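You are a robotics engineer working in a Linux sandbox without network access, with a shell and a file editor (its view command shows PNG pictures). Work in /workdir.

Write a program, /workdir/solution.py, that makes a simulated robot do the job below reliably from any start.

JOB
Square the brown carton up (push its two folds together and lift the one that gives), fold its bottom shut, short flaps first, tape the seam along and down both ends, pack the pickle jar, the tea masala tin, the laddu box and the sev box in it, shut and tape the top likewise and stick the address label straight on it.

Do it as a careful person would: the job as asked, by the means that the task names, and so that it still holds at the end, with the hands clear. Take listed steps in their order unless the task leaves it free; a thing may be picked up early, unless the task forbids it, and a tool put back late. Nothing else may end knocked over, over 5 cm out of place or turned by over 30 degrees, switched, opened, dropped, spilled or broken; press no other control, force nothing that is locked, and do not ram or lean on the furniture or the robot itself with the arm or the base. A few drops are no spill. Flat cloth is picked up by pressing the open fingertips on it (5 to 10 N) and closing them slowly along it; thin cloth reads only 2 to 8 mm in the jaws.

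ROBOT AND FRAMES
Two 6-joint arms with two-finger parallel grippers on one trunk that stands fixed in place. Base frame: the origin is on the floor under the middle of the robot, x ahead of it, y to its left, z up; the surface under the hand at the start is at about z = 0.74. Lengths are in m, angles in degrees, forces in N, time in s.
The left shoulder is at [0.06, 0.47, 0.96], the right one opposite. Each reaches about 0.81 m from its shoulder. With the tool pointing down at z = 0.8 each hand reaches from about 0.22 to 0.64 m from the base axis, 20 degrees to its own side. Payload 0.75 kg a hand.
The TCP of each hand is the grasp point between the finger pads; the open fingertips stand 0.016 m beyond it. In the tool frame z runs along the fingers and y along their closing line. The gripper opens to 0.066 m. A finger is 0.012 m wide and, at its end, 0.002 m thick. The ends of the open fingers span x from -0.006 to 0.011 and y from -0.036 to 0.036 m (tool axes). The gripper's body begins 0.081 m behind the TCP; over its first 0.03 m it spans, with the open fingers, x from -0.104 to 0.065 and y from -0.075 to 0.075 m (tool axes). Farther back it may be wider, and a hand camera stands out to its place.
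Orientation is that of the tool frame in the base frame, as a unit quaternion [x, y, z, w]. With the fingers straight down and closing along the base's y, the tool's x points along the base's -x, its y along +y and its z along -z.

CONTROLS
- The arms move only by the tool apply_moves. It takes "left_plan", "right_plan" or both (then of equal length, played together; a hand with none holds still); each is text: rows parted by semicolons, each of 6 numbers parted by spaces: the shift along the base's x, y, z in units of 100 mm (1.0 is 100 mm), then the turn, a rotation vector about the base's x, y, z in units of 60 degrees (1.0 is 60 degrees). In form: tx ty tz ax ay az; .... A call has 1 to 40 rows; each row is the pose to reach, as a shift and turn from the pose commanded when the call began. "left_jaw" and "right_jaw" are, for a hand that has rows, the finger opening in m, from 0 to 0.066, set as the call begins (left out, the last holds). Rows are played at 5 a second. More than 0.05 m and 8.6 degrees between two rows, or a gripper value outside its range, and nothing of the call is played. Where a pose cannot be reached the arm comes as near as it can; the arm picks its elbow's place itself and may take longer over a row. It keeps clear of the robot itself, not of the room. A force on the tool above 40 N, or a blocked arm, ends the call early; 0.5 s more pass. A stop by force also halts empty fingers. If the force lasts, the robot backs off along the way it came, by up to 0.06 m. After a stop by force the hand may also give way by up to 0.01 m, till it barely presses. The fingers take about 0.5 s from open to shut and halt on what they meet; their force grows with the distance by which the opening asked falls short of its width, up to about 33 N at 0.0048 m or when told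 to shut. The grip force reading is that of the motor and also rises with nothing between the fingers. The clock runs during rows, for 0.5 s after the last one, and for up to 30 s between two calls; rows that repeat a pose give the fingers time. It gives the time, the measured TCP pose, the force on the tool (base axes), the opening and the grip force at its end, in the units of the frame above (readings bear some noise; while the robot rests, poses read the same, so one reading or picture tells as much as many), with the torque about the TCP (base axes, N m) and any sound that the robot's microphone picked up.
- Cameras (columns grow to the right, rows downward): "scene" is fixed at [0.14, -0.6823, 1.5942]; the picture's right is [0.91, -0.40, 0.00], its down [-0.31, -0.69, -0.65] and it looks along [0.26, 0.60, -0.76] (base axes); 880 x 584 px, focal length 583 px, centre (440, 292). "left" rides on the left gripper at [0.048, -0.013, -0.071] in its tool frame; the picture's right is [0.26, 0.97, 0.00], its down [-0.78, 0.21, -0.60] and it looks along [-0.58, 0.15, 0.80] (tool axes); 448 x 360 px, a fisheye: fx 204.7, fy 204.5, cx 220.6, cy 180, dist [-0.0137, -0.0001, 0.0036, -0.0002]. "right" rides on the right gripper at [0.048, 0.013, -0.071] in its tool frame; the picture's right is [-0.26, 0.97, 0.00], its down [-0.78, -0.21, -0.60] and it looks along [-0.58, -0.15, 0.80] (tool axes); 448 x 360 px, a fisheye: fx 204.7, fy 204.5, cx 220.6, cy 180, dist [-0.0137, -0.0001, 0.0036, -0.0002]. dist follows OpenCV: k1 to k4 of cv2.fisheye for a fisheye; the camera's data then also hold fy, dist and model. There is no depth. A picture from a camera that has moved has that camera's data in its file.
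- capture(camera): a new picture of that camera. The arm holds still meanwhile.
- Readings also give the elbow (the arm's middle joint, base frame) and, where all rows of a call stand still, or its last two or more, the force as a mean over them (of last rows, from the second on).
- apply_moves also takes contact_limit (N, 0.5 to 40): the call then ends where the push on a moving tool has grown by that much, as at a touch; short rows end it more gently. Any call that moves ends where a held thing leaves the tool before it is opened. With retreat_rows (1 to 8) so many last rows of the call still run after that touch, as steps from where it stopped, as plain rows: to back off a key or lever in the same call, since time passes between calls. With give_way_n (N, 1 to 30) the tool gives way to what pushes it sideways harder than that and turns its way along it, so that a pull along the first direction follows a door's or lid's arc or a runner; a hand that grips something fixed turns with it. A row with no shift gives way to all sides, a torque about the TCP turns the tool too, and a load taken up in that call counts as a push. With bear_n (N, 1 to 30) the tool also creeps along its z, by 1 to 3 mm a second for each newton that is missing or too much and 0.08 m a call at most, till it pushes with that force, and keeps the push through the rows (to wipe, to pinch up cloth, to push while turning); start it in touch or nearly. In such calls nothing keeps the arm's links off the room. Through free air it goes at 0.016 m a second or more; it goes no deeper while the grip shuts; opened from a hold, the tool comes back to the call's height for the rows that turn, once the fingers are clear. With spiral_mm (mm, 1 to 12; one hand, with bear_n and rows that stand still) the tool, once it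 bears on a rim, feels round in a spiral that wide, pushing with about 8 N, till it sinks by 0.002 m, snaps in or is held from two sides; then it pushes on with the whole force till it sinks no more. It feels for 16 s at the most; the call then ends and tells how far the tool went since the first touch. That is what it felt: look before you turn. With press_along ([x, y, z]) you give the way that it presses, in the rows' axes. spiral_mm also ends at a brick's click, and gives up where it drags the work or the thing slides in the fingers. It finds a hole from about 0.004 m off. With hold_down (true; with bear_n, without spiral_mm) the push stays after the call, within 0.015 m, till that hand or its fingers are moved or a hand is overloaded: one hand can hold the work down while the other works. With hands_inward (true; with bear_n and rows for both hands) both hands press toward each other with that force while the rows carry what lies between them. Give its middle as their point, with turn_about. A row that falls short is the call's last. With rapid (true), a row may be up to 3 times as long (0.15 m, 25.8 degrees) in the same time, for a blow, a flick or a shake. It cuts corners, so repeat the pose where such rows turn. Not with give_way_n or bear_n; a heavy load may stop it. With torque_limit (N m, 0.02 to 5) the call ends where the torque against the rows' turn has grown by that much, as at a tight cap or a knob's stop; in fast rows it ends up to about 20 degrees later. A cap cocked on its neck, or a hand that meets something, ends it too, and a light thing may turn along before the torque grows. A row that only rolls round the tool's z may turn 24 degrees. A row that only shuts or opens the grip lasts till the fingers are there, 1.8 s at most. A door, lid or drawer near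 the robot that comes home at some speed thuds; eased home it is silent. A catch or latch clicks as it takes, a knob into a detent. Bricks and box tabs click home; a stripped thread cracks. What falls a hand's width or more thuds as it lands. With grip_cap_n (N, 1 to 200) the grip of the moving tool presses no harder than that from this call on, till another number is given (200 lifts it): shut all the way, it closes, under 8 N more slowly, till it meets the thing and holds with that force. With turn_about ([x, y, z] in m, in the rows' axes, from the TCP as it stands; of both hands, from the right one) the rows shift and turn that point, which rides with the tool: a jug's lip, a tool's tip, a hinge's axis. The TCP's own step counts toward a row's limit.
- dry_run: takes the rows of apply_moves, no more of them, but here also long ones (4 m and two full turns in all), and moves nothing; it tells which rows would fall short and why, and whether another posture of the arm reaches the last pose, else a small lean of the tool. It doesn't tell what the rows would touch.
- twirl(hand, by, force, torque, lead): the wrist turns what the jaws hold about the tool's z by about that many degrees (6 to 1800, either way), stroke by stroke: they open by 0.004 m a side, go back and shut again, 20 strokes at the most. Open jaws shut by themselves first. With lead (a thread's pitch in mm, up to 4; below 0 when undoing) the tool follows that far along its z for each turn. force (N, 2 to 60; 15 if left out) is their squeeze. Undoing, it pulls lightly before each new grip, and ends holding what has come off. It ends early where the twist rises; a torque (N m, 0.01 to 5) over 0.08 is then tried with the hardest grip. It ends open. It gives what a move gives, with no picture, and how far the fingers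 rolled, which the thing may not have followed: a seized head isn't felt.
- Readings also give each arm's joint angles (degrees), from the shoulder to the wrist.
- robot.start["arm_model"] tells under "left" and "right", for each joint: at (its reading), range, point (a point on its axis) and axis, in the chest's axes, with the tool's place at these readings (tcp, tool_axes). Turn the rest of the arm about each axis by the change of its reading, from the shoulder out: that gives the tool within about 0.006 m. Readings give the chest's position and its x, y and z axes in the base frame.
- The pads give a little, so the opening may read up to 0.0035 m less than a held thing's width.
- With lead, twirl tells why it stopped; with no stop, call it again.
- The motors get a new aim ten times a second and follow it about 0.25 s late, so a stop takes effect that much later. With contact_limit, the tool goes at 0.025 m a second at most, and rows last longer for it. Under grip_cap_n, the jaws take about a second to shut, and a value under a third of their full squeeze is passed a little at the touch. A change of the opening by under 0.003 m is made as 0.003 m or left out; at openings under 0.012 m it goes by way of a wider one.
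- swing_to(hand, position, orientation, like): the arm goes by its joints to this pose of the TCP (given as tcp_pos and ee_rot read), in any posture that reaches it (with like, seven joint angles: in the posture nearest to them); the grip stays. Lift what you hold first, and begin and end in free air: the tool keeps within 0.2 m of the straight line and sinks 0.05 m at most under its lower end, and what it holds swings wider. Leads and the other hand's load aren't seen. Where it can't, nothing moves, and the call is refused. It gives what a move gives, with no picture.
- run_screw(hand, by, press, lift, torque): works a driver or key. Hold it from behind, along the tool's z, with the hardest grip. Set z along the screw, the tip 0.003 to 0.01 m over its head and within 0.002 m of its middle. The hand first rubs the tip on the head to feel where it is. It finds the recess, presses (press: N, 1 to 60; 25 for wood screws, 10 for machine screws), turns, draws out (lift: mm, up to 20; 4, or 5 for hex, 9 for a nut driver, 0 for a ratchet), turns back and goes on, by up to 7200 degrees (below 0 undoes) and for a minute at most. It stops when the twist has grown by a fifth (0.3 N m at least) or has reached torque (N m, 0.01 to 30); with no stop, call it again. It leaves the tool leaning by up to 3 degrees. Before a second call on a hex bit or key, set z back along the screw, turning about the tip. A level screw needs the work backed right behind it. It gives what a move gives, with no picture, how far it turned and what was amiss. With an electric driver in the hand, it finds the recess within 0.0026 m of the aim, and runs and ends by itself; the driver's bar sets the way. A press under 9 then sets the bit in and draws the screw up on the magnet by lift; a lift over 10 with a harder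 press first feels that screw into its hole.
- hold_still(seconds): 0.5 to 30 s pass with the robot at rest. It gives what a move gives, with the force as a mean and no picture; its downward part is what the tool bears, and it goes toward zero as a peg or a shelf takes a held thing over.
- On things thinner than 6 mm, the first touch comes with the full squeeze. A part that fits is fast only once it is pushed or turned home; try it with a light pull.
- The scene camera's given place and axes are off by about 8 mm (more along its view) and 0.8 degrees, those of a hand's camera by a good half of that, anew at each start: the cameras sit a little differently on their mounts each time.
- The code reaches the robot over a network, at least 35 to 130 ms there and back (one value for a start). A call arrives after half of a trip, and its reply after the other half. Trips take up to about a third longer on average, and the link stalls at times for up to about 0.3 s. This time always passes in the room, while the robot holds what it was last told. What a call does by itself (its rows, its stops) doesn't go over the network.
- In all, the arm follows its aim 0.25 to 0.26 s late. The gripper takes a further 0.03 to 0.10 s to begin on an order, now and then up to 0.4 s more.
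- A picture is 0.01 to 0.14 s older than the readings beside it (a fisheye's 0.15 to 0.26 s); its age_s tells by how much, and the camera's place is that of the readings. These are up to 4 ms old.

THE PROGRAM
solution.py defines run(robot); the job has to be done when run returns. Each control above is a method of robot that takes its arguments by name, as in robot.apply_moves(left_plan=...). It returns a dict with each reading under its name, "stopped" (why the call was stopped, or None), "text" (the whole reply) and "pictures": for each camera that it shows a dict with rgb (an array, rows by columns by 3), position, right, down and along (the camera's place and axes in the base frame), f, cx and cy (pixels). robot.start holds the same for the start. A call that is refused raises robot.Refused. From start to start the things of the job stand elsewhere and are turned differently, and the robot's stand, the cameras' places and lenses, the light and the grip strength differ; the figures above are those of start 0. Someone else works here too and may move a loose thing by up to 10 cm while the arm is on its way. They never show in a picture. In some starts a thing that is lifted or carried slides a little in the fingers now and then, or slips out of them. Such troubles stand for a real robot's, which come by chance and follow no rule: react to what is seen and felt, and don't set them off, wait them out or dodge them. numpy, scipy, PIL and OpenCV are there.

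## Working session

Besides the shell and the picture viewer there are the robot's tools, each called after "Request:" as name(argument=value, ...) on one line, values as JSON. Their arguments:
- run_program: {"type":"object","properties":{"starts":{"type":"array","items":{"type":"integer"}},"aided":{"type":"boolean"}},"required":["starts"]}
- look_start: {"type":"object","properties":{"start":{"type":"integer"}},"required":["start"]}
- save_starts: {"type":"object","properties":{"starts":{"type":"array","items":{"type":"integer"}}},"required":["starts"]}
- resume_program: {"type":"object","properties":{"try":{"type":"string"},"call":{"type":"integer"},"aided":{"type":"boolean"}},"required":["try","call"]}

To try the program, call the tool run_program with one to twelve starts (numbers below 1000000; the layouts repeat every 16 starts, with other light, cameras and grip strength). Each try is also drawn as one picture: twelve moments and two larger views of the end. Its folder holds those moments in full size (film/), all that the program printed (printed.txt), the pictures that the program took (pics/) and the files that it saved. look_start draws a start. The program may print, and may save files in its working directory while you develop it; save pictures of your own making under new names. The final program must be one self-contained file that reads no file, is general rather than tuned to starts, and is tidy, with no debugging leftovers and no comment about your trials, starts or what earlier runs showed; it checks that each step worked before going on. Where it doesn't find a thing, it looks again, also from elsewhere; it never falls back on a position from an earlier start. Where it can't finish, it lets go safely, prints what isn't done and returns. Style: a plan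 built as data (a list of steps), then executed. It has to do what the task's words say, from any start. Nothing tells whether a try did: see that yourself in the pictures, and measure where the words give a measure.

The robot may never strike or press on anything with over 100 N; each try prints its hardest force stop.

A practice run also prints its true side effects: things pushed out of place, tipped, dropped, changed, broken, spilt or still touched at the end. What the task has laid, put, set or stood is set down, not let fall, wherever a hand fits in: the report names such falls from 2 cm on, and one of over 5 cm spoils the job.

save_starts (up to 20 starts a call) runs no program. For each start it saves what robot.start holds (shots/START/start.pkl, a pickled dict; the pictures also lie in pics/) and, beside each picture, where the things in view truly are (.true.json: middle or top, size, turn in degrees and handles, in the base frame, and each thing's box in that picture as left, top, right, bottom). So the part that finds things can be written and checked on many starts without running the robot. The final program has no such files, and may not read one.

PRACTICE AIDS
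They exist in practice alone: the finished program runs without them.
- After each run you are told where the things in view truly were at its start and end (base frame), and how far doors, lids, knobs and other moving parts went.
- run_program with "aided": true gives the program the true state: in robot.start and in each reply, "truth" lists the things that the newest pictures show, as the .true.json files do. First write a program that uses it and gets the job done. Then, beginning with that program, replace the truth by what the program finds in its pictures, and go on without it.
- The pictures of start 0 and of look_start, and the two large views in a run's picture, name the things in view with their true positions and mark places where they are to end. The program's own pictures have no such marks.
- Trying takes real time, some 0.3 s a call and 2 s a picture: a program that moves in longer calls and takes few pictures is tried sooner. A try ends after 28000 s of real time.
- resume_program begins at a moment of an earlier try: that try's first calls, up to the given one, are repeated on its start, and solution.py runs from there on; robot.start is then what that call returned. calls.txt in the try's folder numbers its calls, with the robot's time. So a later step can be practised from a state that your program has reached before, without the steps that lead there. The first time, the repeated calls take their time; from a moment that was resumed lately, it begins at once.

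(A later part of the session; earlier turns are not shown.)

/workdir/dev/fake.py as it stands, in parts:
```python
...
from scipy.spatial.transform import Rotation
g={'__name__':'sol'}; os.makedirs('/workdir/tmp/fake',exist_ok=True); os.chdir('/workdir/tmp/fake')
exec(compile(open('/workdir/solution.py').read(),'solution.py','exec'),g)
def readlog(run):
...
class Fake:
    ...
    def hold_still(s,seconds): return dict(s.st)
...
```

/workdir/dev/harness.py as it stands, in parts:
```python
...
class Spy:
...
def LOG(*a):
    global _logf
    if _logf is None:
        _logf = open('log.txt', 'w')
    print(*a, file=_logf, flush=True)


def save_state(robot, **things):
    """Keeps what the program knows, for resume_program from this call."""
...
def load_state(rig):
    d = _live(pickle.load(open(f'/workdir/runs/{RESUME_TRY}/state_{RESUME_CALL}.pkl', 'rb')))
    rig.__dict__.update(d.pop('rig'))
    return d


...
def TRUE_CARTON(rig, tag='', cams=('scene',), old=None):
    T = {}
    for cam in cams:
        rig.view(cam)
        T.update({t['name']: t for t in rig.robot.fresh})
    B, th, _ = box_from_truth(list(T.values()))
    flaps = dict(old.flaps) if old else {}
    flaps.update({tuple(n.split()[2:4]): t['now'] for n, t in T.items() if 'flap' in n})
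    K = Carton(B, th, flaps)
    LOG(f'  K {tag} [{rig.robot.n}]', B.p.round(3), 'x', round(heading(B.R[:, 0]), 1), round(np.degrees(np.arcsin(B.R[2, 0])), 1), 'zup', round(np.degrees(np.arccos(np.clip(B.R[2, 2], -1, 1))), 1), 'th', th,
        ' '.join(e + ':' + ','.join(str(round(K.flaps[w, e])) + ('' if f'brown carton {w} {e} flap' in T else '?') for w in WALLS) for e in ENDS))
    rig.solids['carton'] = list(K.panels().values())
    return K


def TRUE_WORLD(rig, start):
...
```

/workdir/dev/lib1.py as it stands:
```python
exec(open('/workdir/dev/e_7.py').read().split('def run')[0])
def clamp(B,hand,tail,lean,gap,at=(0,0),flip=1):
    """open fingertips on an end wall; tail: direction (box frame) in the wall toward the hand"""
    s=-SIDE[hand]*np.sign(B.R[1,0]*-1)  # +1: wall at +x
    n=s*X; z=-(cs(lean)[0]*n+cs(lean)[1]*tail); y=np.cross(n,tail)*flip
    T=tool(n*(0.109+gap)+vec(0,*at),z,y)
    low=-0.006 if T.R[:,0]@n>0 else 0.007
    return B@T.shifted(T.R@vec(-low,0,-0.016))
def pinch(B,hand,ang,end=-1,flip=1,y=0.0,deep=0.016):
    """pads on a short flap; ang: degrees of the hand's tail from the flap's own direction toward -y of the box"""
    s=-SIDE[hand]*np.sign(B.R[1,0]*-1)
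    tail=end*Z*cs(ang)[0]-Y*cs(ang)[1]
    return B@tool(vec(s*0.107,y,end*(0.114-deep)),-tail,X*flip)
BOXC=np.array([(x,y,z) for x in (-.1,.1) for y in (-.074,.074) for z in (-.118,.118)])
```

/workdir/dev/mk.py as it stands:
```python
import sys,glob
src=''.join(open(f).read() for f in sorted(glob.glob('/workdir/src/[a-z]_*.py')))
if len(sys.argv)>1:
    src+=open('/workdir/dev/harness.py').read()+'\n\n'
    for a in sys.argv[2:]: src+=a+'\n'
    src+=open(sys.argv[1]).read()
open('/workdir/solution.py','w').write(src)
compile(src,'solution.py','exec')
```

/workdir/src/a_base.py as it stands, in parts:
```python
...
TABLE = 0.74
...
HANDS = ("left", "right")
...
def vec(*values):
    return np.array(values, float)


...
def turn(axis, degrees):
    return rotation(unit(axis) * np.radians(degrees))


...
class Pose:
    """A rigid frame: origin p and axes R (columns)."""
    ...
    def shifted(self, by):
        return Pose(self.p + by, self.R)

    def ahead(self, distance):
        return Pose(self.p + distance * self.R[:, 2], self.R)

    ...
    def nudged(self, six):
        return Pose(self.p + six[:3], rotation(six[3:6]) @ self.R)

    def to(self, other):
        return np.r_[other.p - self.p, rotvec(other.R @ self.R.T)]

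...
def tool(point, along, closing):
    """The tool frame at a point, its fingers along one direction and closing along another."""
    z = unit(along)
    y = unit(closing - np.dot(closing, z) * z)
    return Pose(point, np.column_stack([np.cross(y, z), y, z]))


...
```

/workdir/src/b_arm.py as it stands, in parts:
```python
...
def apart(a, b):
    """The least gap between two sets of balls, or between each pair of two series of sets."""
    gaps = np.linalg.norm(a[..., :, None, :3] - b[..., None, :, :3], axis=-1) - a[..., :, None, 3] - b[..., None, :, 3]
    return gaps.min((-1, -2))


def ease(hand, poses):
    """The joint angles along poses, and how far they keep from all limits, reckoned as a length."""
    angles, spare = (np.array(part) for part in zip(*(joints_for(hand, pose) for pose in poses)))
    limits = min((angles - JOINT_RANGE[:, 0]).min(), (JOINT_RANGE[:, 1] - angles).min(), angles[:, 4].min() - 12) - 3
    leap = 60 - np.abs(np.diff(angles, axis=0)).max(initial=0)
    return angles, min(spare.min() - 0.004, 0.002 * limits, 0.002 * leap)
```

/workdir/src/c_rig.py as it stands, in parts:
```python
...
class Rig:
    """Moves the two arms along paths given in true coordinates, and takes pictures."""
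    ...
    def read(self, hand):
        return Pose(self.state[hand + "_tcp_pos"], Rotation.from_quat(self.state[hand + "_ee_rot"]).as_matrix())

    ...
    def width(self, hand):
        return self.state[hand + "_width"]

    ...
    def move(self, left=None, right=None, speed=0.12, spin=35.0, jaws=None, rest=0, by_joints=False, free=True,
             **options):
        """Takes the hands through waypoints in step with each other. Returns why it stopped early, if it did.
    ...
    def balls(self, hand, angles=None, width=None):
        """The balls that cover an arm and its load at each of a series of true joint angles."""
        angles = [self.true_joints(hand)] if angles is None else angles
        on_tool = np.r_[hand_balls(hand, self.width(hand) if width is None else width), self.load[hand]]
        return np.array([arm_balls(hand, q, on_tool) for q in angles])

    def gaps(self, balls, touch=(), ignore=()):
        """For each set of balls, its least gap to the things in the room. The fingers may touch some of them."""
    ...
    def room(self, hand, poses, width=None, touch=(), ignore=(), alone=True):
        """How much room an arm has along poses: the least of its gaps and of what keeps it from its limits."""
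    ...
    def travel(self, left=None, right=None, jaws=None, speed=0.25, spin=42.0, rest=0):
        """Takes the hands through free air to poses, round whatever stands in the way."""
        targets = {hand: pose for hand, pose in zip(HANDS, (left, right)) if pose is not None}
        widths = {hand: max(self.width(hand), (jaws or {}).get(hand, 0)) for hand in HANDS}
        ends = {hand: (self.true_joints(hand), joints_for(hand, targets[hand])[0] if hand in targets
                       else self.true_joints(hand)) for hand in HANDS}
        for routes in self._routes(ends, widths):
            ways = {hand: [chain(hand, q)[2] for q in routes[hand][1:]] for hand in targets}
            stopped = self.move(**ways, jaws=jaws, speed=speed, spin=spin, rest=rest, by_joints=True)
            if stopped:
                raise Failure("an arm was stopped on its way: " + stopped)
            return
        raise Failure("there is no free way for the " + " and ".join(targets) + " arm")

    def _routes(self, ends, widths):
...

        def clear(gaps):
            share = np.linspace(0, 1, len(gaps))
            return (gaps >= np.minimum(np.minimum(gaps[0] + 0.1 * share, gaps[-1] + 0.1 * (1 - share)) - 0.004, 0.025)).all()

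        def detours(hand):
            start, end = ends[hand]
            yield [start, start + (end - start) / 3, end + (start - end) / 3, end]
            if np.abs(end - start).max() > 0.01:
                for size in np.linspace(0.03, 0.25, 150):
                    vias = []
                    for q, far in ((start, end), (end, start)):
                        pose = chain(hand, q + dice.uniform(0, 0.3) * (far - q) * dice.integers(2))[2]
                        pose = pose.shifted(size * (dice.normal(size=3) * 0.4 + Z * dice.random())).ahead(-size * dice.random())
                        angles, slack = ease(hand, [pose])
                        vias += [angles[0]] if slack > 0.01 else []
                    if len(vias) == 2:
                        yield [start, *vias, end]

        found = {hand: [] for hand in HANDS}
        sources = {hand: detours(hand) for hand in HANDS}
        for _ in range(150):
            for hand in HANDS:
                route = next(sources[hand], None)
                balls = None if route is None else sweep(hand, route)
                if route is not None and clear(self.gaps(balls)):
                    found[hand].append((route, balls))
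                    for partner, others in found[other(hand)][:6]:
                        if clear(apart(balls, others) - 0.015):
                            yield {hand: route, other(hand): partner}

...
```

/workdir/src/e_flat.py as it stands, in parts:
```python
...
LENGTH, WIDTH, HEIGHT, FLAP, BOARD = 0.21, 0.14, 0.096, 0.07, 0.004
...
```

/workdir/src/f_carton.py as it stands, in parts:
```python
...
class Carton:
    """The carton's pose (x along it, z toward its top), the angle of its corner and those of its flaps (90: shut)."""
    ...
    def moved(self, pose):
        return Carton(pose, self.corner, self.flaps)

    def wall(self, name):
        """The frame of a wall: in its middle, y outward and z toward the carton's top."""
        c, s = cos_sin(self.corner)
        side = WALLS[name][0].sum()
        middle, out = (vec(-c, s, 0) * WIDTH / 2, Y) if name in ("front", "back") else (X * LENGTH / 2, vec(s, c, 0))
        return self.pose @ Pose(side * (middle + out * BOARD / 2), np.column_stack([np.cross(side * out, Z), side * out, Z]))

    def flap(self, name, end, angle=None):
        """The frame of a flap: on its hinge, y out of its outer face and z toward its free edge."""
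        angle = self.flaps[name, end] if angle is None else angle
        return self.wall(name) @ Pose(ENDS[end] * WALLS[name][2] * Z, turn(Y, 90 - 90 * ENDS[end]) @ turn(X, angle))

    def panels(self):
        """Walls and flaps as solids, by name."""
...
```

Request:
resume_program(try="029_start1", call=80, aided=true)

```text
start 1: the program ran to its end; ended at 162 s after 15 calls; force stops 0; side effects: none; picture: runs/036_start1/film.png
truly, at the start (base frame, m): brown carton middle [0.427, 0.05, 0.742], turned -91.0 degrees; pickle jar middle [0.53, 0.464, 0.78], turned -54.0 degrees; brown carton inside top [0.384, 0.051, 0.813], turned -91.0 degrees; tea masala tin middle [0.576, 0.379, 0.779], turned -68.0 degrees; laddu box middle [0.44, 0.415, 0.764], turned -59.0 degrees; sev box middle [0.486, 0.33, 0.766], turned -59.0 degrees; address label middle [0.382, -0.46, 0.815], turned -82.0 degrees; brown carton back bottom flap middle [0.34, -0.088, 0.751], turned to 0.0 degrees (shut 90.0, open 0.0); brown carton front bottom flap middle [0.343, 0.052, 0.742], turned to 0.0 degrees (shut 90.0, open 0.0); brown carton back wall middle [0.424, -0.09, 0.751], turned to 178.0 degrees (shut 90.0, open 0.0); brown carton left bottom flap middle [0.347, 0.087, 0.748], turned to 0.0 degrees (shut 90.0, open 0.0); brown carton left wall middle [0.427, 0.085, 0.748], turned to 2.0 degrees (shut 90.0, open 0.0); brown carton back top flap middle [0.508, -0.091, 0.751], turned to 0.0 degrees (shut 90.0, open 0.0); brown carton front top flap middle [0.51, 0.049, 0.742], turned to 0.0 degrees (shut 90.0, open 0.0); brown carton left top flap middle [0.507, 0.084, 0.748], turned to 0.0 degrees (shut 90.0, open 0.0); yellow tray middle [0.505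, 0.395, 0.746], turned -62.0 degrees
truly, at the end (base frame, m): brown carton middle [0.301, -0.002, 0.859], turned -90.0 degrees; pickle jar middle [0.53, 0.464, 0.78], turned -54.0 degrees; tea masala tin middle [0.576, 0.379, 0.779], turned -68.0 degrees; laddu box middle [0.44, 0.415, 0.764], turned -59.0 degrees; sev box middle [0.486, 0.33, 0.766], turned -59.0 degrees; address label middle [0.382, -0.46, 0.815], turned -82.0 degrees; brown carton left bottom flap middle [0.373, 0.103, 0.939], turned to 1.4 degrees (shut 90.0, open 0.0); brown carton right bottom flap middle [0.371, -0.11, 0.939], turned to 0.0 degrees (shut 90.0, open 0.0); brown carton front bottom flap middle [0.301, -0.002, 0.943], turned to 0.1 degrees (shut 90.0, open 0.0); brown carton left wall middle [0.373, 0.104, 0.859], turned to 89.9 degrees (shut 90.0, open 0.0); brown carton right wall middle [0.372, -0.11, 0.859], turned to 89.9 degrees (shut 90.0, open 0.0); brown carton back bottom flap middle [0.444, -0.003, 0.943], turned to 0.0 degrees (shut 90.0, open 0.0); brown carton back wall middle [0.444, -0.003, 0.859], turned to 90.1 degrees (shut 90.0, open 0.0); brown carton left top flap middle [0.373, 0.104, 0.779], turned to -0.0 degrees (shut 90.0, open 0.0); brown carton right top flap middle [0.371, -0.11, 0.779], turned to 0.0 degrees (shut 90.0, open 0.0); brown carton front top flap middle [0.301, -0.002, 0.775], turned to 1.5 degrees (shut 90.0, open 0.0)
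truly, parts that move: brown carton back bottom flap turns from 90 (shut) to 0 (open) degrees: 0 at the start, 0 to 0 on the way, 0 at the end; brown carton front bottom flap turns from 90 (shut) to 0 (open) degrees: 0 at the start, 0 to 0.1 on the way, 0.1 at the end; brown carton back wall turns from 90 (shut) to 0 (open) degrees: 178 at the start, 88.1 to 178 on the way, 90.1 at the end; brown carton left bottom flap turns from 90 (shut) to 0 (open) degrees: 0 at the start, -2 to 1.7 on the way, 1.4 at the end; brown carton left wall turns from 90 (shut) to 0 (open) degrees: 2 at the start, 2 to 91.9 on the way, 89.9 at the end; brown carton back top flap turns from 90 (shut) to 0 (open) degrees: 0 at the start, 0 to 0.2 on the way, 0.2 at the end; brown carton front top flap turns from 90 (shut) to 0 (open) degrees: 0 at the start, 0 to 1.5 on the way, 1.5 at the end; brown carton left top flap turns from 90 (shut) to 0 (open) degrees: 0 at the start, 0 to 0 on the way, -0 at the end
```

```bash
cd /workdir; tail -n +3 $(ls -d runs/*|tail -1)/log.txt | cut -c1-150; cd dev; python3 show.py -s 0.9 -c 5
```

```text
   mv 81 ('l', [2, 2, -2, 1, 0, 0], [0, 3, 2]) ('r', [-1, -2, 3, -1, -1, -1], [-2, -3, 1])
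   mv 82 ('l', [0, 0, 1, 0, 0, 0], [-1, 3, 3]) ('r', [1, 0, 0, 0, 0, 0], [-1, -3, 2])
   mv 83 ('l', [0, 0, -1, 0, 0, 0], [-1, 2, 2]) ('r', [-1, 0, -1, 0, 0, 0], [-1, -4, 2])
   mv 84 ('l', [2, -1, 0, 0, 0, 0], [-2, 3, 3]) ('r', [1, 0, 0, 0, 0, 0], [-2, -3, 2])
  K pinched [85] [0.409 0.037 0.814] x -89.1 -0.1 zup 90.0 th 89.6 bottom:0,0,0,0? top:1,0,0,0?
0.0026 0.0026
== state saved at call 85  t 148.6
   mv 86 ('l', [1, 1, -1, 0, 0, 0], [0, 0, -3]) ('r', [1, 1, 1, 0, 0, 0], [0, 0, -4])
  K lift [87] [0.409 0.039 0.874] x -88.9 0.7 zup 90.0 th 88.8 bottom:0,0,-1,0? top:1,0,0,0?
[array([ 0.1,  0. , -3.2]), array([ 0.4, -0.1, -3.5])]
   mv 88 ('l', [0, 1, 0, 0, 0, -1], [-1, -2, 1]) ('r', [0, 0, -1, 0, 0, 0], [0, 3, 1])
[array([-0.7, -2. ,  1.3]), array([-0.2,  2.7,  0.6])]
   mv 89 ('l', [0, 0, -4, 0, 0, 0], [-2, 4, -2]) ('r', [1, 1, -1, 0, 0, 0], [-2, -5, -1])
  K half [90] [0.39  0.018 0.893] x -88.6 -0.5 zup 135.5 th 88.9 bottom:0,0,0,2 top:0?,0?,0,0
   mv 91 ('l', [3, 2, -2, 0, 1, 1], [-2, 4, 4]) ('r', [1, 3, 7, 0, 0, -1], [-5, -3, 6])
  K down [92] [ 0.372 -0.003  0.859] x -90.5 -0.0 zup 180.0 th 89.9 bottom:0,0,2,0 top:0?,0,0,0?
   mv 93 ('l', [3, 1, -4, 1, 1, 1], [-6, 4, 0]) ('r', [2, 2, -1, -1, 1, -1], [-5, -3, -1])
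   mv 94 ('l', [0, -2, -5, 0, 1, 1], [6, -6, 1]) ('r', [1, 2, -1, -1, 0, -1], [6, 6, 1])
  K free [95] [ 0.372 -0.003  0.859] x -90.4 -0.0 zup 180.0 th 89.9 bottom:0,0,1,0 top:2,0,0,0?
== state saved at call 95  t 161.9
/workdir/runs/036_start1 5
```

View /workdir/tmp/a.png

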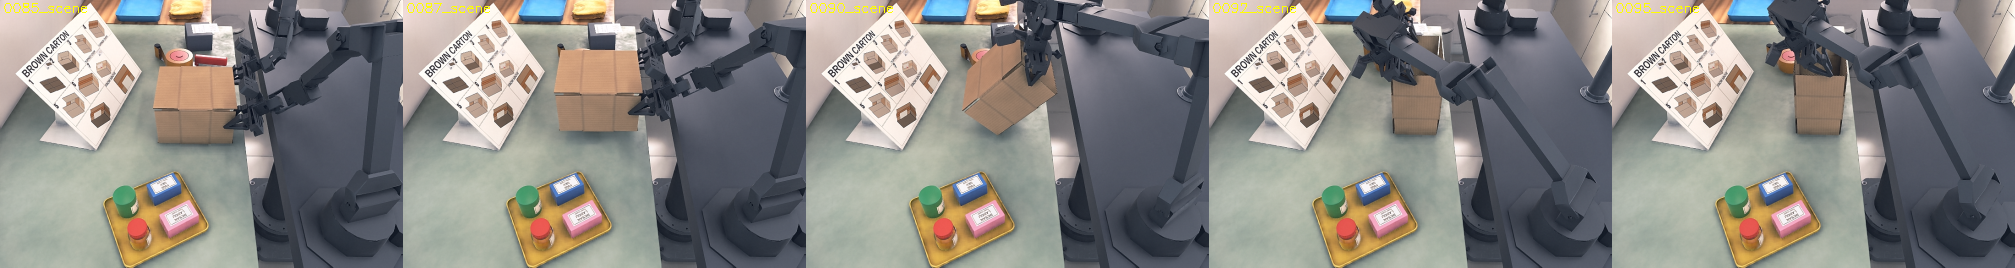

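```bash
cd /workdir
cat >> dev/lib1.py <<'EOF'
import itertools
def attitudes(out,leans,sways,rolls):
    """tool axes pointing down, the tail leaning toward out and across it"""
    across=np.cross(Z,out)
    return [turn(out,-sw)@turn(across,le)@tool(vec(0,0,0),-Z,turn(Z,ro)@across).R for le in leans for sw in sways for ro in rolls]
def fold_way(K,wall,end,R,stops,x=0.0):
    return [Pose(K.flap(wall,end,a)@vec(x,0.006-sink,r),R).ahead(-0.012) for a,r,sink in stops]
def best_pair(rig,ways,width,**kw):
    ranked={}
    for h,options in ways.items():
        sc=[(min(rig.room(h,w,width,**kw),0.03)-0.002*np.abs(ease(h,w)[0][:,[3,5]]).max()/90,i) for i,w in enumerate(options)]
        ranked[h]=[(s,i,rig.balls(h,ease(h,options[i])[0],width)) for s,i in sorted(sc,reverse=True)[:25]]
    s,i,j=max((min(a[0],b[0],apart(a[2],b[2]).min()-0.02)+0.1*(a[0]+b[0]),a[1],b[1]) for a in ranked['left'] for b in ranked['right'])
    LOG('pair',round(s,4),i,j)
    return {'left':i,'right':j}
EOF
cat > dev/e_15.py <<'EOF'
exec(open('/workdir/dev/lib1.py').read())
def fold(rig,K,walls,end,stops,hold):
    rig.solids['carton']=[s for n,s in K.panels().items() if n not in [(w,end) for w in walls.values()]]
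    Rs={h:attitudes(K.wall(walls[h]).R[:,1],(5,15,25),(-30,-15,0,15,30),range(0,360,45)) for h in HANDS}
    ways={h:[fold_way(K,walls[h],end,R,stops) for R in Rs[h]] for h in HANDS}
    pick=best_pair(rig,ways,0.0,touch=['carton'])
    rig.solids['carton']=list(K.panels().values())
    W={h:ways[h][pick[h]] for h in HANDS}
    rig.travel(**{h:W[h][0] for h in HANDS},jaws={'left':0,'right':0})
    for k in range(2,len(stops),2):
        rig.move(**{h:W[h][k-1:k+1] for h in HANDS},speed=0.06,free=False,rest=1); TRUE_CARTON(rig,str(stops[k]),old=K)
    rig.state=rig.robot.hold_still(seconds=hold)
    rig.move(**{h:[W[h][-1].ahead(-0.05),W[h][-1].ahead(-0.09)] for h in HANDS},speed=0.1,rest=2)
    return TRUE_CARTON(rig,'rest',old=K)
def run(robot):
    robot=Spy(robot); rig=Rig(robot); S=load_state(rig); K=S['K']
    K=fold(rig,K,{'left':'left','right':'right'},'bottom',[(-20,0.055,0),(0,0.055,0),(30,0.055,0),(60,0.048,0),(90,0.035,0),(105,0.032,0.001),(120,0.03,0.002),(128,0.029,0.003),(135,0.028,0.005)],4)
    save_state(robot,rig=rig,K=K)
EOF
python3 dev/mk.py dev/e_15.py 'RESUME_CALL=95' "RESUME_TRY='036_start1'"; time python3 dev/fake.py 2>&1 | tail -3; head -3 tmp/fake/log.txt
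```

```text
  File "solution.py", line 379, in travel
    raise Failure("there is no free way for the " + " and ".join(targets) + " arm")
sol.Failure: there is no free way for the left and right arm
pair 0.0148 94 106
real	0m2.040s
user	0m2.001s
sys	0m0.141s
```

```bash
cd /workdir; sed -i 's/^                route = next(sources\[hand\], None)/&/' src/c_rig.py; python3 - <<'EOF'
s=open('/workdir/solution.py').read()
s=s.replace("                if route is not None and clear(self.gaps(balls)):","                if route is not None and _<6: print(hand,(self.gaps(balls)*1000).astype(int)[::2],clear(self.gaps(balls)))\n                if route is not None and clear(self.gaps(balls)):")
s=s.replace("                        if clear(apart(balls, others) - 0.015):","                        if _<6: print('ap',(apart(balls,others)*1000).astype(int)[::2])\n                        if clear(apart(balls, others) - 0.015):")
open('/workdir/solution.py','w').write(s)
EOF
python3 dev/fake.py 2>&1 | head -20
```

```text
left [ 9  9  9  9  9  8  7  7  6  5  3  2  0  0 -2 -5 -5 -2  0  4] False
right [12 10  8  6  5  4  4  4  5  6  7  7  5  4  1 -1 -4 -5 -1  2] False
left [ 9  9  9  9  8  7  6  7 11 16 21 27 34 37 28 19 11  4  3  4] False
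right [12 16 15 17 19 22 25 25 23 23 22 23 24 25 19 13  9  6  4  2] False
left [ 9 13 17 20 24 27 31 29 24 20 14  7  4  7  6  5  5  4  4  4] False
right [12 13 14 12 10  8  6  9 15 22 29 37 45 50 39 28 18  8  4  2] False
left [ 9 13 17 22 27 33 38 35 28 22 18 10  1 -2 -4 -2 -1  0  2  4] False
right [12  9  9  9 11 15 19 19 25 36 49 62 75 82 65 49 32 17  4  2] False
left [ 9 10 10  9  7  6  5 10 10 16 26 38 52 59 48 38 28 20 12  4] False
right [12 17 23 29 35 40 46 48 52 57 62 68 75 79 63 47 31 16  5  2] True
left [ 9  9  8  6  5  3  3  6 15 31 49 68 88 98 79 60 41 23  7  4] False
right [ 12  20  27  35  43  52  62  66  75  84  94 104 112 116  94  71  50  29   6   2] False
Traceback (most recent call last):
  File "/workdir/dev/fake.py", line 34, in <module>
    f=Fake(); t0=f.st['time_s']; g['run'](f); print('fake ok, sim s',round(f.st['time_s']-t0))
                                 ~~~~~~~~^^^
  File "solution.py", line 951, in run
    K=fold(rig,K,{'left':'left','right':'right'},'bottom',[(-20,0.055,0),(0,0.055,0),(30,0.055,0),(60,0.048,0),(90,0.035,0),(105,0.032,0.001),(120,0.03,0.002),(128,0.029,0.003),(135,0.028,0.005)],4)
  File "solution.py", line 943, in fold
    rig.travel(**{h:W[h][0] for h in HANDS},jaws={'left':0,'right':0})
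```

```bash
cd /workdir; python3 - <<'EOF'
s=open('/workdir/src/c_rig.py').read()
s=s.replace("widths = {hand: max(self.width(hand), (jaws or {}).get(hand, 0)) for hand in HANDS}","widths = {hand: (jaws or {}).get(hand, self.width(hand)) for hand in HANDS}")
s=s.replace('''            return (gaps >= np.minimum(np.minimum(gaps[0] + 0.1 * share, gaps[-1] + 0.1 * (1 - share)) - 0.004, 0.025)).all()
''','''            first, last = (min(0.7 * gap, gap - 0.003) for gap in gaps[[0, -1]])
            return (gaps >= np.minimum(np.minimum(first + 0.05 * share, last + 0.05 * (1 - share)), 0.022)).all()
''')
s=s.replace('''            if np.abs(end - start).max() > 0.01:
''','''            if np.abs(end - start).max() > 1.0:
''')
s=s.replace('''                if route is not None and clear(self.gaps(balls)):''','''                if route is not None and (np.ptp(route, axis=0).max() <= 1.0 or clear(self.gaps(balls))):''')
open('/workdir/src/c_rig.py','w').write(s)
EOF
python3 dev/mk.py dev/e_15.py 'RESUME_CALL=95' "RESUME_TRY='036_start1'"; time python3 dev/fake.py 2>&1 | tail -3; head -3 tmp/fake/log.txt
```

```text
fake ok, sim s 9
pair 0.0148 94 106
   mv 96 ('l', [1, -2, -4, 0, 0, 0], [6, -6, 1]) ('r', [2, 2, -4, 0, 0, 0], [6, 6, 1])
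   mv 97 ('l', [4, -2, -14, 1, 1, 0], [6, -6, 1]) ('r', [4, 2, -14, -1, 1, 0], [6, 6, 1])
real	0m1.978s
user	0m1.985s
sys	0m0.183s
```

Request:
resume_program(try="036_start1", call=95, aided=true)

```text
start 1: the program ran to its end; ended at 179 s after 12 calls; force stops 0; side effects: none; picture: runs/037_start1/film.png
truly, at the start (base frame, m): brown carton middle [0.427, 0.05, 0.742], turned -91.0 degrees; pickle jar middle [0.53, 0.464, 0.78], turned -54.0 degrees; brown carton inside top [0.384, 0.051, 0.813], turned -91.0 degrees; tea masala tin middle [0.576, 0.379, 0.779], turned -68.0 degrees; laddu box middle [0.44, 0.415, 0.764], turned -59.0 degrees; sev box middle [0.486, 0.33, 0.766], turned -59.0 degrees; address label middle [0.382, -0.46, 0.815], turned -82.0 degrees; brown carton back bottom flap middle [0.34, -0.088, 0.751], turned to 0.0 degrees (shut 90.0, open 0.0); brown carton front bottom flap middle [0.343, 0.052, 0.742], turned to 0.0 degrees (shut 90.0, open 0.0); brown carton back wall middle [0.424, -0.09, 0.751], turned to 178.0 degrees (shut 90.0, open 0.0); brown carton left bottom flap middle [0.347, 0.087, 0.748], turned to 0.0 degrees (shut 90.0, open 0.0); brown carton left wall middle [0.427, 0.085, 0.748], turned to 2.0 degrees (shut 90.0, open 0.0); brown carton back top flap middle [0.508, -0.091, 0.751], turned to 0.0 degrees (shut 90.0, open 0.0); brown carton front top flap middle [0.51, 0.049, 0.742], turned to 0.0 degrees (shut 90.0, open 0.0); brown carton left top flap middle [0.507, 0.084, 0.748], turned to 0.0 degrees (shut 90.0, open 0.0); yellow tray middle [0.505, 0.395, 0.746], turned -62.0 degrees
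truly, at the end (base frame, m): brown carton middle [0.305, -0.007, 0.859], turned -91.0 degrees; pickle jar middle [0.53, 0.464, 0.78], turned -54.0 degrees; brown carton inside top [0.377, -0.007, 0.901], turned -91.0 degrees; tea masala tin middle [0.576, 0.379, 0.779], turned -68.0 degrees; laddu box middle [0.44, 0.415, 0.764], turned -59.0 degrees; sev box middle [0.486, 0.33, 0.766], turned -59.0 degrees; address label middle [0.382, -0.46, 0.815], turned -82.0 degrees; brown carton right bottom flap middle [0.377, -0.081, 0.913], turned to 74.0 degrees (shut 90.0, open 0.0); brown carton left bottom flap middle [0.377, 0.064, 0.913], turned to 73.5 degrees (shut 90.0, open 0.0); brown carton right wall middle [0.376, -0.116, 0.859], turned to 88.7 degrees (shut 90.0, open 0.0); brown carton left wall middle [0.378, 0.098, 0.859], turned to 88.7 degrees (shut 90.0, open 0.0); brown carton back bottom flap middle [0.449, -0.011, 0.943], turned to 0.0 degrees (shut 90.0, open 0.0); brown carton front bottom flap middle [0.305, -0.007, 0.943], turned to 0.1 degrees (shut 90.0, open 0.0); brown carton back wall middle [0.449, -0.011, 0.859], turned to 91.3 degrees (shut 90.0, open 0.0); brown carton right top flap middle [0.376, -0.116, 0.779], turned to 0.0 degrees (shut 90.0, open 0.0); brown carton left top flap middle [0.378, 0.098, 0.779], turned to -0.0 degrees (shut 90.0, open 0.0)
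truly, parts that move: brown carton back bottom flap turns from 90 (shut) to 0 (open) degrees: 0 at the start, 0 to 0 on the way, 0 at the end; brown carton front bottom flap turns from 90 (shut) to 0 (open) degrees: 0 at the start, 0 to 0.1 on the way, 0.1 at the end; brown carton back wall turns from 90 (shut) to 0 (open) degrees: 178 at the start, 88.1 to 178 on the way, 91.3 at the end; brown carton left bottom flap turns from 90 (shut) to 0 (open) degrees: 0 at the start, -2 to 126 on the way, 73.5 at the end; brown carton left wall turns from 90 (shut) to 0 (open) degrees: 2 at the start, 2 to 91.9 on the way, 88.7 at the end; brown carton back top flap turns from 90 (shut) to 0 (open) degrees: 0 at the start, 0 to 2.5 on the way, 0.6 at the end; brown carton front top flap turns from 90 (shut) to 0 (open) degrees: 0 at the start, 0 to 2.9 on the way, 1 at the end; brown carton left top flap turns from 90 (shut) to 0 (open) degrees: 0 at the start, 0 to 0 on the way, -0 at the end
```

```bash
cd /workdir; cat $(ls -d runs/*|tail -1)/log.txt | cut -c1-150; cd dev; python3 show.py -s 0.9 -c 5
```

```text
pair 0.0148 94 106
   mv 96 ('l', [-2, 2, 3, 0, 0, 0], [6, -3, 0]) ('r', [0, -1, 2, 0, 0, 0], [3, 3, 0])
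   mv 97 ('l', [7, 4, -2, 1, 0, 1], [-3, 8, 1]) ('r', [2, -4, -2, -1, 0, 0], [-4, -8, 2])
  K (30, 0.055, 0) [98] [ 0.378 -0.007  0.859] x -91.1 -0.0 zup 180.0 th 88.7 bottom:0,0,28,27 top:0,2,0,0?
   mv 99 ('l', [2, -3, 4, -1, 0, 0], [1, -3, 6]) ('r', [-1, 2, 4, 1, 0, 0], [1, 2, 7])
  K (90, 0.035, 0) [100] [ 0.375 -0.007  0.859] x -91.0 0.0 zup 180.0 th 88.6 bottom:0,0,84,86 top:2,0?,0,0
   mv 101 ('l', [1, -3, 3, -1, 0, 0], [0, -3, 5]) ('r', [-3, 3, 3, 1, 0, 0], [2, 5, 5])
  K (120, 0.03, 0.002) [102] [ 0.374 -0.007  0.859] x -90.8 -0.0 zup 180.0 th 88.6 bottom:0,0,113,119 top:2?,0?,0,0
   mv 103 ('l', [0, -6, 4, -1, 0, 0], [4, -8, 9]) ('r', [-3, 7, 7, 1, 0, 0], [4, 9, 10])
  K (135, 0.028, 0.005) [104] [ 0.374 -0.007  0.859] x -90.8 -0.0 zup 180.0 th 88.6 bottom:0,0,126,127 top:2?,0?,0,0
   mv 106 ('l', [4, 0, -1, 0, 0, 0], [0, 0, -2]) ('r', [0, -1, -2, 0, 0, 0], [0, 2, -2])
  K rest [107] [ 0.377 -0.009  0.859] x -90.4 -0.0 zup 180.0 th 88.7 bottom:0,0,74,74 top:1,1,0,0?
== state saved at call 107  t 178.6
/workdir/runs/037_start1 5
```

View /workdir/tmp/a.png

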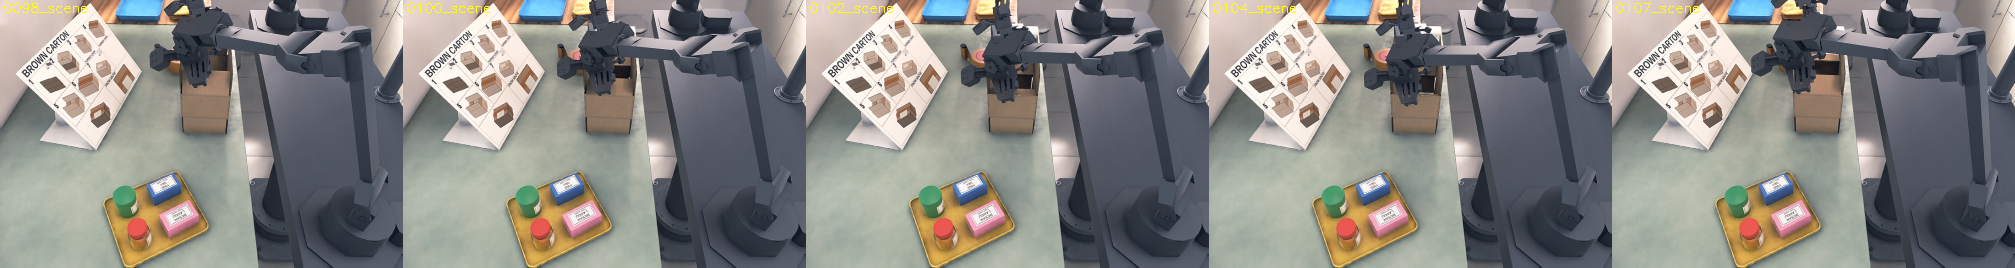

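```bash
cd /workdir
cat >> dev/lib1.py <<'EOF'
def grasp(K,wall,end,ang,flip,x=0.0,deep=0.016):
    F=K.flap(wall,end)
    return F@tool(vec(x,0,FLAP-deep),-turn(Y,ang)@Z,Y*flip)
def carry(rig,K,E,walls,end,angs,xs,lift=0.015):
    B=K.pose
    def way(a):
        P=B.nudged(a*B.to(E)); low=(P@BOXC)[:,2].min()
        return P.shifted(Z*(TABLE-low+lift*min(1,8*a,8*(1-a))))
    opts=list(itertools.product(angs,(1,-1),xs)); ways={h:[[grasp(K.moved(way(a)),walls[h],end,*o) for a in np.linspace(0,1,5)] for o in opts] for h in HANDS}
    ok={h:[i for i,w in enumerate(ways[h]) if rig.room(h,[w[0].ahead(-0.04),w[0]],0.04,touch=['carton'])>0.004] for h in HANDS}
    pick=best_pair(rig,{h:[ways[h][i] for i in ok[h]] for h in HANDS},0.0,ignore=['carton']); o={h:opts[ok[h][pick[h]]] for h in HANDS}; LOG(o)
    def hands(P,back=0): return {h:grasp(K.moved(P),walls[h],end,*o[h]).ahead(-back) for h in HANDS}
    rig.travel(**hands(B,0.045),jaws={'left':0.04,'right':0.04},rest=1)
    rig.move(**hands(B,0.02),speed=0.06); rig.move(**hands(B),speed=0.05,rest=1)
    rig.move(jaws={'left':0,'right':0},rest=4,free=False); LOG(rig.width('left'),rig.width('right'))
    W=[hands(way(a)) for a in np.linspace(0,1,17)[1:]]
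    rig.move(**{h:[w[h] for w in W] for h in HANDS},speed=0.08,spin=25,free=False,rest=1)
    rig.move(jaws={'left':0.03,'right':0.03},rest=3)
    rig.move(**{h:p.shifted(Z*0.045) for h,p in hands(E).items()}); return TRUE_CARTON(rig,'carried',old=K)
def fold(rig,K,walls,end,stops,hold,xs=(0,),leans=(5,15,25),look=True):
    rig.solids['carton']=[s for n,s in K.panels().items() if n not in [(w,end) for w in walls.values()]]
    opts={h:list(itertools.product(attitudes(K.wall(walls[h]).R[:,1],leans,(-30,-15,0,15,30),range(0,360,45)),xs)) for h in HANDS}
    ways={h:[fold_way(K,walls[h],end,R,stops,x) for R,x in opts[h]] for h in HANDS}
    pick=best_pair(rig,ways,0.0,touch=['carton'])
    rig.solids['carton']=list(K.panels().values())
    W={h:ways[h][pick[h]] for h in HANDS}
    rig.travel(**{h:W[h][0] for h in HANDS},jaws={'left':0,'right':0})
    for k in range(2,len(stops),2):
        rig.move(**{h:W[h][k-1:k+1] for h in HANDS},speed=0.06,free=False,rest=1); TRUE_CARTON(rig,str(stops[k]),old=K)
    rig.state=rig.robot.hold_still(seconds=hold)
    rig.move(**{h:[W[h][-1].ahead(-0.05),W[h][-1].ahead(-0.09)] for h in HANDS},speed=0.1,rest=2)
    return TRUE_CARTON(rig,'rest',old=K)
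EOF
cat > dev/e_16.py <<'EOF'
exec(open('/workdir/dev/lib1.py').read())
def run(robot):
    robot=Spy(robot); rig=Rig(robot); S=load_state(rig); K=S['K']
    E=Pose((0.39,-0.04,TABLE+0.118),turn(Z,-30)@turn(X,180))
    K=carry(rig,K,E,{'left':'left','right':'right'},'bottom',range(-60,61,15),(-0.03,0,0.03))
    save_state(robot,rig=rig,K=K)
    K=fold(rig,K,{'left':'left','right':'right'},'bottom',[(-20,0.055,0),(0,0.055,0),(30,0.055,0),(60,0.048,0),(90,0.035,0),(110,0.034,0.002),(126,0.034,0.005)],10,leans=(-5,5,15,25))
    save_state(robot,rig=rig,K=K)
    K=fold(rig,K,{'left':'back','right':'front'},'bottom',[(-20,0.055,0),(0,0.055,0),(15,0.055,0),(25,0.055,0),(40,0.055,0),(70,0.05,0),(90,0.045,0.005)],8,xs=(-0.04,-0.02,0,0.02,0.04))
    save_state(robot,rig=rig,K=K)
EOF
python3 dev/mk.py dev/e_16.py 'RESUME_CALL=95' "RESUME_TRY='036_start1'"; time python3 dev/fake.py 2>&1 | tail -3; grep -v -E 'mv|  K' tmp/fake/log.txt
```

```text
  File "solution.py", line 379, in travel
    raise Failure("there is no free way for the " + " and ".join(targets) + " arm")
sol.Failure: there is no free way for the left and right arm
pair 0.0333 31 18
{'left': (30, 1, -0.03), 'right': (15, -1, 0)}
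real	0m0.996s
user	0m1.042s
sys	0m0.104s
```

```bash
cd /workdir; cat > dev/dbg_route.py <<'EOF'
s=open('/workdir/solution.py').read()
s=s.replace("                if route is not None and (np.ptp","                if route is not None and _<4: print(hand,np.round(route[0]),np.round(route[-1]),(self.gaps(balls)*1000).astype(int)[::2],clear(self.gaps(balls)))\n                if route is not None and (np.ptp")
s=s.replace("                        if clear(apart(balls, others) - 0.015):","                        if _<6: print('ap',(apart(balls,others)*1000).astype(int)[::2])\n                        if clear(apart(balls, others) - 0.015):")
open('/workdir/solution.py','w').write(s)
EOF
python3 dev/dbg_route.py; python3 dev/fake.py 2>&1 | grep -B14 Traceback
```

```text
left [ 42.  43.  43.  26. 119.  50.] [ 43.  45.  38.  21. 119.  49.] [13 14 14 14 14 15 15 15 15 15 16 16 16 16 17 17 17 17 18 18] False
right [ 42.  44.  42.  26. 120.  51.] [ 55.  16.  81. -13.  74.  59.] [15 12 10  8  6  5  5  5  5  6  6  7  8  9 10 12 13 15 17 19] False
right [ 42.  44.  42.  26. 120.  51.] [ 55.  16.  81. -13.  74.  59.] [15 14 14 14 12 10  8  8  7  6  9 17 28 33 30 26 23 20 19 19] False
right [ 42.  44.  42.  26. 120.  51.] [ 55.  16.  81. -13.  74.  59.] [15 13 11 10  9  8  8  9 12 17 26 38 53 62 54 46 39 31 24 19] False
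right [ 42.  44.  42.  26. 120.  51.] [ 55.  16.  81. -13.  74.  59.] [15 16 17 19 22 25 28 28 29 32 37 44 52 57 50 42 36 29 23 19] True
Traceback (most recent call last):
```

```bash
cd /workdir; python3 - <<'EOF'
s=open('/workdir/src/c_rig.py').read()
a=s.index("        def clear(gaps):"); b=s.index("        def detours")
s=s[:a]+'''        def clear(gaps, *sweeps):
            gone = np.r_[0, np.cumsum(sum(np.linalg.norm(np.diff(balls[:, 0], axis=0), axis=1) for balls in sweeps))]
            first, last = (min(0.7 * gap, gap - 0.003) for gap in gaps[[0, -1]])
            return (gaps >= np.minimum(np.minimum(first + 0.12 * gone, last + 0.12 * (gone[-1] - gone)), 0.022)).all()

'''+s[b:]
s=s.replace("if route is not None and (np.ptp(route, axis=0).max() <= 1.0 or clear(self.gaps(balls))):","if route is not None and clear(self.gaps(balls), balls):")
s=s.replace("clear(apart(balls, others) - 0.015)","clear(apart(balls, others) - 0.015, balls, others)")
s=s.replace("if slack > 0.01 else []","if slack > 0.004 else []")
open('/workdir/src/c_rig.py','w').write(s)
EOF
cat > dev/dbg_route.py <<'EOF'
s=open('/workdir/solution.py').read()
s=s.replace("                if route is not None and clear(","                if route is not None and _<4: print(hand,np.round(route[0]),np.round(route[-1]),(self.gaps(balls)*1000).astype(int)[::2],clear(self.gaps(balls),balls))\n                if route is not None and clear(")
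s=s.replace("                        if clear(apart(","                        if _<6: print('ap',(apart(balls,others)*1000).astype(int)[::2])\n                        if clear(apart(")
open('/workdir/solution.py','w').write(s)
EOF
python3 dev/mk.py dev/e_16.py 'RESUME_CALL=95' "RESUME_TRY='036_start1'"; time python3 dev/fake.py 2>&1 | tail -3; grep -v -E 'mv|  K' tmp/fake/log.txt
```

```text
fake ok, sim s 34
pair 0.0333 31 18
{'left': (30, 1, -0.03), 'right': (15, -1, 0)}
0.0 0.0
== state saved at call 103  t 174.20000000000002
pair 0.0136 134 146
== state saved at call 113  t 184.3
pair 0.0047 390 554
== state saved at call 123  t 195.4
real	0m4.484s
user	0m4.588s
sys	0m0.097s
```

```bash
cd /workdir; python3 - <<'EOF'
s=open('dev/harness.py').read()
s=s.replace("    K = Carton(B, th, flaps)\n","    K = Carton(B, th, flaps) if not (old and globals().get('FAKE')) else old\n")
open('dev/harness.py','w').write(s)
s=open('dev/fake.py').read()
s=s.replace("g={'__name__':'sol'}","g={'__name__':'sol','FAKE':True}")
open('dev/fake.py','w').write(s)
s=open('dev/lib1.py').read()
s=s.replace("TRUE_CARTON(rig,'carried',old=K)","TRUE_CARTON(rig,'carried',old=K.moved(E))")
s=s.replace("    return TRUE_CARTON(rig,'rest',old=K)","    return TRUE_CARTON(rig,'rest',old=Carton(K.pose,90,{**K.flaps,**{(w,end):stops[-1][0]-45 for w in walls.values()}}))")
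open('dev/lib1.py','w').write(s)
EOF
python3 dev/mk.py dev/e_16.py 'RESUME_CALL=95' "RESUME_TRY='036_start1'"; time python3 dev/fake.py 2>&1 | tail -3; grep -v -E 'mv|  K' tmp/fake/log.txt
```

```text
fake ok, sim s 39
pair 0.0333 31 18
{'left': (30, 1, -0.03), 'right': (15, -1, 0)}
0.0 0.0
== state saved at call 103  t 174.20000000000002
pair 0.0054 146 54
== state saved at call 113  t 187.9
pair 0.0071 550 460
== state saved at call 123  t 200.8
real	0m4.917s
user	0m5.035s
sys	0m0.076s
```

Request:
resume_program(try="036_start1", call=95, aided=true)

```text
start 1: the program ran to its end; ended at 228 s after 28 calls; force stops 1, the hardest at 45 N; side effects: none; picture: runs/038_start1/film.png
truly, at the start (base frame, m): brown carton middle [0.427, 0.05, 0.742], turned -91.0 degrees; pickle jar middle [0.53, 0.464, 0.78], turned -54.0 degrees; brown carton inside top [0.384, 0.051, 0.813], turned -91.0 degrees; tea masala tin middle [0.576, 0.379, 0.779], turned -68.0 degrees; laddu box middle [0.44, 0.415, 0.764], turned -59.0 degrees; sev box middle [0.486, 0.33, 0.766], turned -59.0 degrees; address label middle [0.382, -0.46, 0.815], turned -82.0 degrees; brown carton back bottom flap middle [0.34, -0.088, 0.751], turned to 0.0 degrees (shut 90.0, open 0.0); brown carton front bottom flap middle [0.343, 0.052, 0.742], turned to 0.0 degrees (shut 90.0, open 0.0); brown carton back wall middle [0.424, -0.09, 0.751], turned to 178.0 degrees (shut 90.0, open 0.0); brown carton left bottom flap middle [0.347, 0.087, 0.748], turned to 0.0 degrees (shut 90.0, open 0.0); brown carton left wall middle [0.427, 0.085, 0.748], turned to 2.0 degrees (shut 90.0, open 0.0); brown carton back top flap middle [0.508, -0.091, 0.751], turned to 0.0 degrees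 (shut 90.0, open 0.0); brown carton front top flap middle [0.51, 0.049, 0.742], turned to 0.0 degrees (shut 90.0, open 0.0); brown carton left top flap middle [0.507, 0.084, 0.748], turned to 0.0 degrees (shut 90.0, open 0.0); yellow tray middle [0.505, 0.395, 0.746], turned -62.0 degrees
truly, at the end (base frame, m): brown carton middle [0.397, -0.112, 0.859], turned -1.0 degrees; pickle jar middle [0.53, 0.464, 0.78], turned -54.0 degrees; brown carton inside top [0.398, -0.041, 0.901], turned -1.0 degrees; tea masala tin middle [0.576, 0.379, 0.779], turned -68.0 degrees; laddu box middle [0.44, 0.415, 0.764], turned -59.0 degrees; sev box middle [0.486, 0.33, 0.766], turned -59.0 degrees; address label middle [0.382, -0.46, 0.815], turned -82.0 degrees; brown carton back bottom flap middle [0.401, 0.031, 0.943], turned to 1.4 degrees (shut 90.0, open 0.0); brown carton front bottom flap middle [0.397, -0.112, 0.943], turned to 1.1 degrees (shut 90.0, open 0.0); brown carton left bottom flap middle [0.327, -0.039, 0.912], turned to 76.2 degrees (shut 90.0, open 0.0); brown carton back wall middle [0.401, 0.031, 0.859], turned to 90.4 degrees (shut 90.0, open 0.0); brown carton right bottom flap middle [0.472, -0.042, 0.914], turned to 72.7 degrees (shut 90.0, open 0.0); brown carton left wall middle [0.292, -0.038, 0.859], turned to 89.6 degrees (shut 90.0, open 0.0); brown carton right wall middle [0.506, -0.043, 0.859], turned to 89.6 degrees (shut 90.0, open 0.0); brown carton back top flap middle [0.401, 0.031, 0.775], turned to 0.5 degrees (shut 90.0, open 0.0); brown carton front top flap middle [0.397, -0.112, 0.775], turned to 1.1 degrees (shut 90.0, open 0.0)
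truly, parts that move: brown carton back bottom flap turns from 90 (shut) to 0 (open) degrees: 0 at the start, -2.7 to 10.4 on the way, 1.4 at the end; brown carton front bottom flap turns from 90 (shut) to 0 (open) degrees: 0 at the start, -2.5 to 11.1 on the way, 1.1 at the end; brown carton back wall turns from 90 (shut) to 0 (open) degrees: 178 at the start, 89.9 to 178 on the way, 90.4 at the end; brown carton left bottom flap turns from 90 (shut) to 0 (open) degrees: 0 at the start, 0 to 127.3 on the way, 76.2 at the end; brown carton left wall turns from 90 (shut) to 0 (open) degrees: 2 at the start, 2 to 90.1 on the way, 89.6 at the end; brown carton back top flap turns from 90 (shut) to 0 (open) degrees: 0 at the start, 0 to 6.1 on the way, 0.5 at the end; brown carton front top flap turns from 90 (shut) to 0 (open) degrees: 0 at the start, -2.9 to 2 on the way, 1.1 at the end; brown carton left top flap turns from 90 (shut) to 0 (open) degrees: 0 at the start, 0 to 0 on the way, -0 at the end
```

```bash
cd /workdir; cat $(ls -d runs/*|tail -1)/log.txt | cut -c1-150; cd dev; python3 show.py -s 0.9 -c 5
```

```text
pair 0.0333 31 18
{'left': (30, 1, -0.03), 'right': (15, -1, 0)}
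   mv 96 ('l', [0, 0, -1, 0, 0, 0], [-3, 3, -1]) ('r', [0, 0, -3, -1, 0, 1], [1, 2, 1])
   mv 97 ('l', [1, 0, 3, 0, 0, 0], [6, -6, 2]) ('r', [-1, -1, 2, 0, 0, 0], [0, 1, 2])
   mv 98 ('l', [-1, 1, 1, 0, 0, 0], [5, -6, 0]) ('r', [0, 0, 0, 0, 0, 0], [0, 0, 2])
   mv 99 ('l', [-1, 0, 0, 0, 0, 0], [2, -3, 0]) ('r', [0, 0, -2, 0, 0, 0], [1, 3, 9])
0.0024 0.0026
   mv 100 ('l', [1, 0, 2, 1, -1, 0], [1, 1, 12]) ('r', [2, -1, 0, 0, 2, 0], [-7, -5, 1])
   mv 101 ('l', [0, 1, -4, 1, -1, 0], [1, -1, 2]) ('r', [1, -1, 0, 0, 2, 0], [-1, 0, 0])
   mv 102 ('l', [-1, 0, 0, 2, 0, 0], [0, 0, -2]) ('r', [3, -1, 0, 0, 1, 0], [-5, -4, -2])
  K carried [103] [ 0.391 -0.043  0.859] x -30.0 -0.0 zup 180.0 th 88.8 bottom:0,0,1,-1 top:1,0?,0,0
== state saved at call 103  t 176.7
pair 0.0082 146 134
   mv 104 ('l', [1, 1, -1, 3, 1, 0], [1, -6, -1]) ('r', [-4, 2, -7, -2, 2, 1], [3, 0, 1])
   mv 105 ('l', [-4, 0, -1, 0, 1, 0], [-5, 9, 1]) ('r', [8, -5, 7, 0, -1, -1], [10, 2, 2])
  K (30, 0.055, 0) [106] [ 0.395 -0.048  0.859] x -30.0 0.0 zup 180.0 th 86.3 bottom:0,0,24,22 top:2,0?,0,0
   mv 107 ('l', [2, -2, 12, -1, -1, 0], [1, -4, 13]) ('r', [-2, 2, 15, 1, -1, 0], [1, 1, 12])
  K (90, 0.035, 0) [108] [ 0.396 -0.048  0.859] x -29.9 0.0 zup 180.0 th 86.4 bottom:-2,-3,71,72 top:1,0?,0,0
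   mv 109 ('l', [2, 0, 5, -1, -1, 0], [2, -2, 6]) ('r', [-4, 2, 8, 1, 0, 0], [0, 3, 4])
  K (126, 0.034, 0.005) [110] [ 0.396 -0.047  0.859] x -30.0 0.0 zup 180.0 th 87.3 bottom:-1,-1,127,118 top:1,0?,0,0
   mv 112 ('l', [-2, -2, 1, 0, 0, 0], [2, -2, 0]) ('r', [3, -2, 8, 0, -1, 0], [-1, 0, -3])
  K rest [113] [ 0.385 -0.045  0.859] x -30.3 -0.0 zup 179.9 th 87.3 bottom:-1,-1,76,73 top:1?,0?,0,0
== state saved at call 113  t 203.0
pair 0.0125 550 501
   mv 114 ('l', [2, 1, -1, 2, 0, 1], [0, 0, 1]) ('r', [-2, 1, 1, -2, 1, 1], [0, 0, 2])
   mv 115 ('l', [6, 4, -2, 0, 0, 1], [-2, 8, 0]) ('r', [2, -3, -2, 0, 0, 0], [-4, -6, -1])
  K (15, 0.055, 0) [116] [ 0.401 -0.052  0.859] x -16.6 0.0 zup 180.0 th 88.8 bottom:7,6,76,73 top:1,1,0,0?
   mv 117 ('l', [25, 23, 6, 1, -2, 3], [-4, 32, 11]) ('r', [7, -15, 0, -2, 0, -1], [-14, -31, 9])
  K (40, 0.055, 0) [118] [ 0.414 -0.047  0.859] x -15.0 0.0 zup 180.0 th 89.8 bottom:11,10,76,73 top:-3,5,0,0?
  [119] stopped: stopped in row 3 (right hand): the force on the tool passed its limit at 45 N (the readings are from after the stop); the commanded p
  K (90, 0.045, 0.005) [120] [ 0.418 -0.046  0.859] x -14.9 -0.0 zup 180.0 th 90.1 bottom:7,10,76,73 top:-2,6,0,0?
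   mv 122 ('l', [0, -2, 2, 0, 0, 0], [-1, -1, -2]) ('r', [0, 2, 13, 1, -1, 0], [0, 0, -2])
  K rest [123] [ 0.399 -0.04   0.859] x -1.3 -0.0 zup 180.0 th 89.6 bottom:1,1,76,73 top:1,0,0,0?
== state saved at call 123  t 228.1
/workdir/runs/038_start1 9
```

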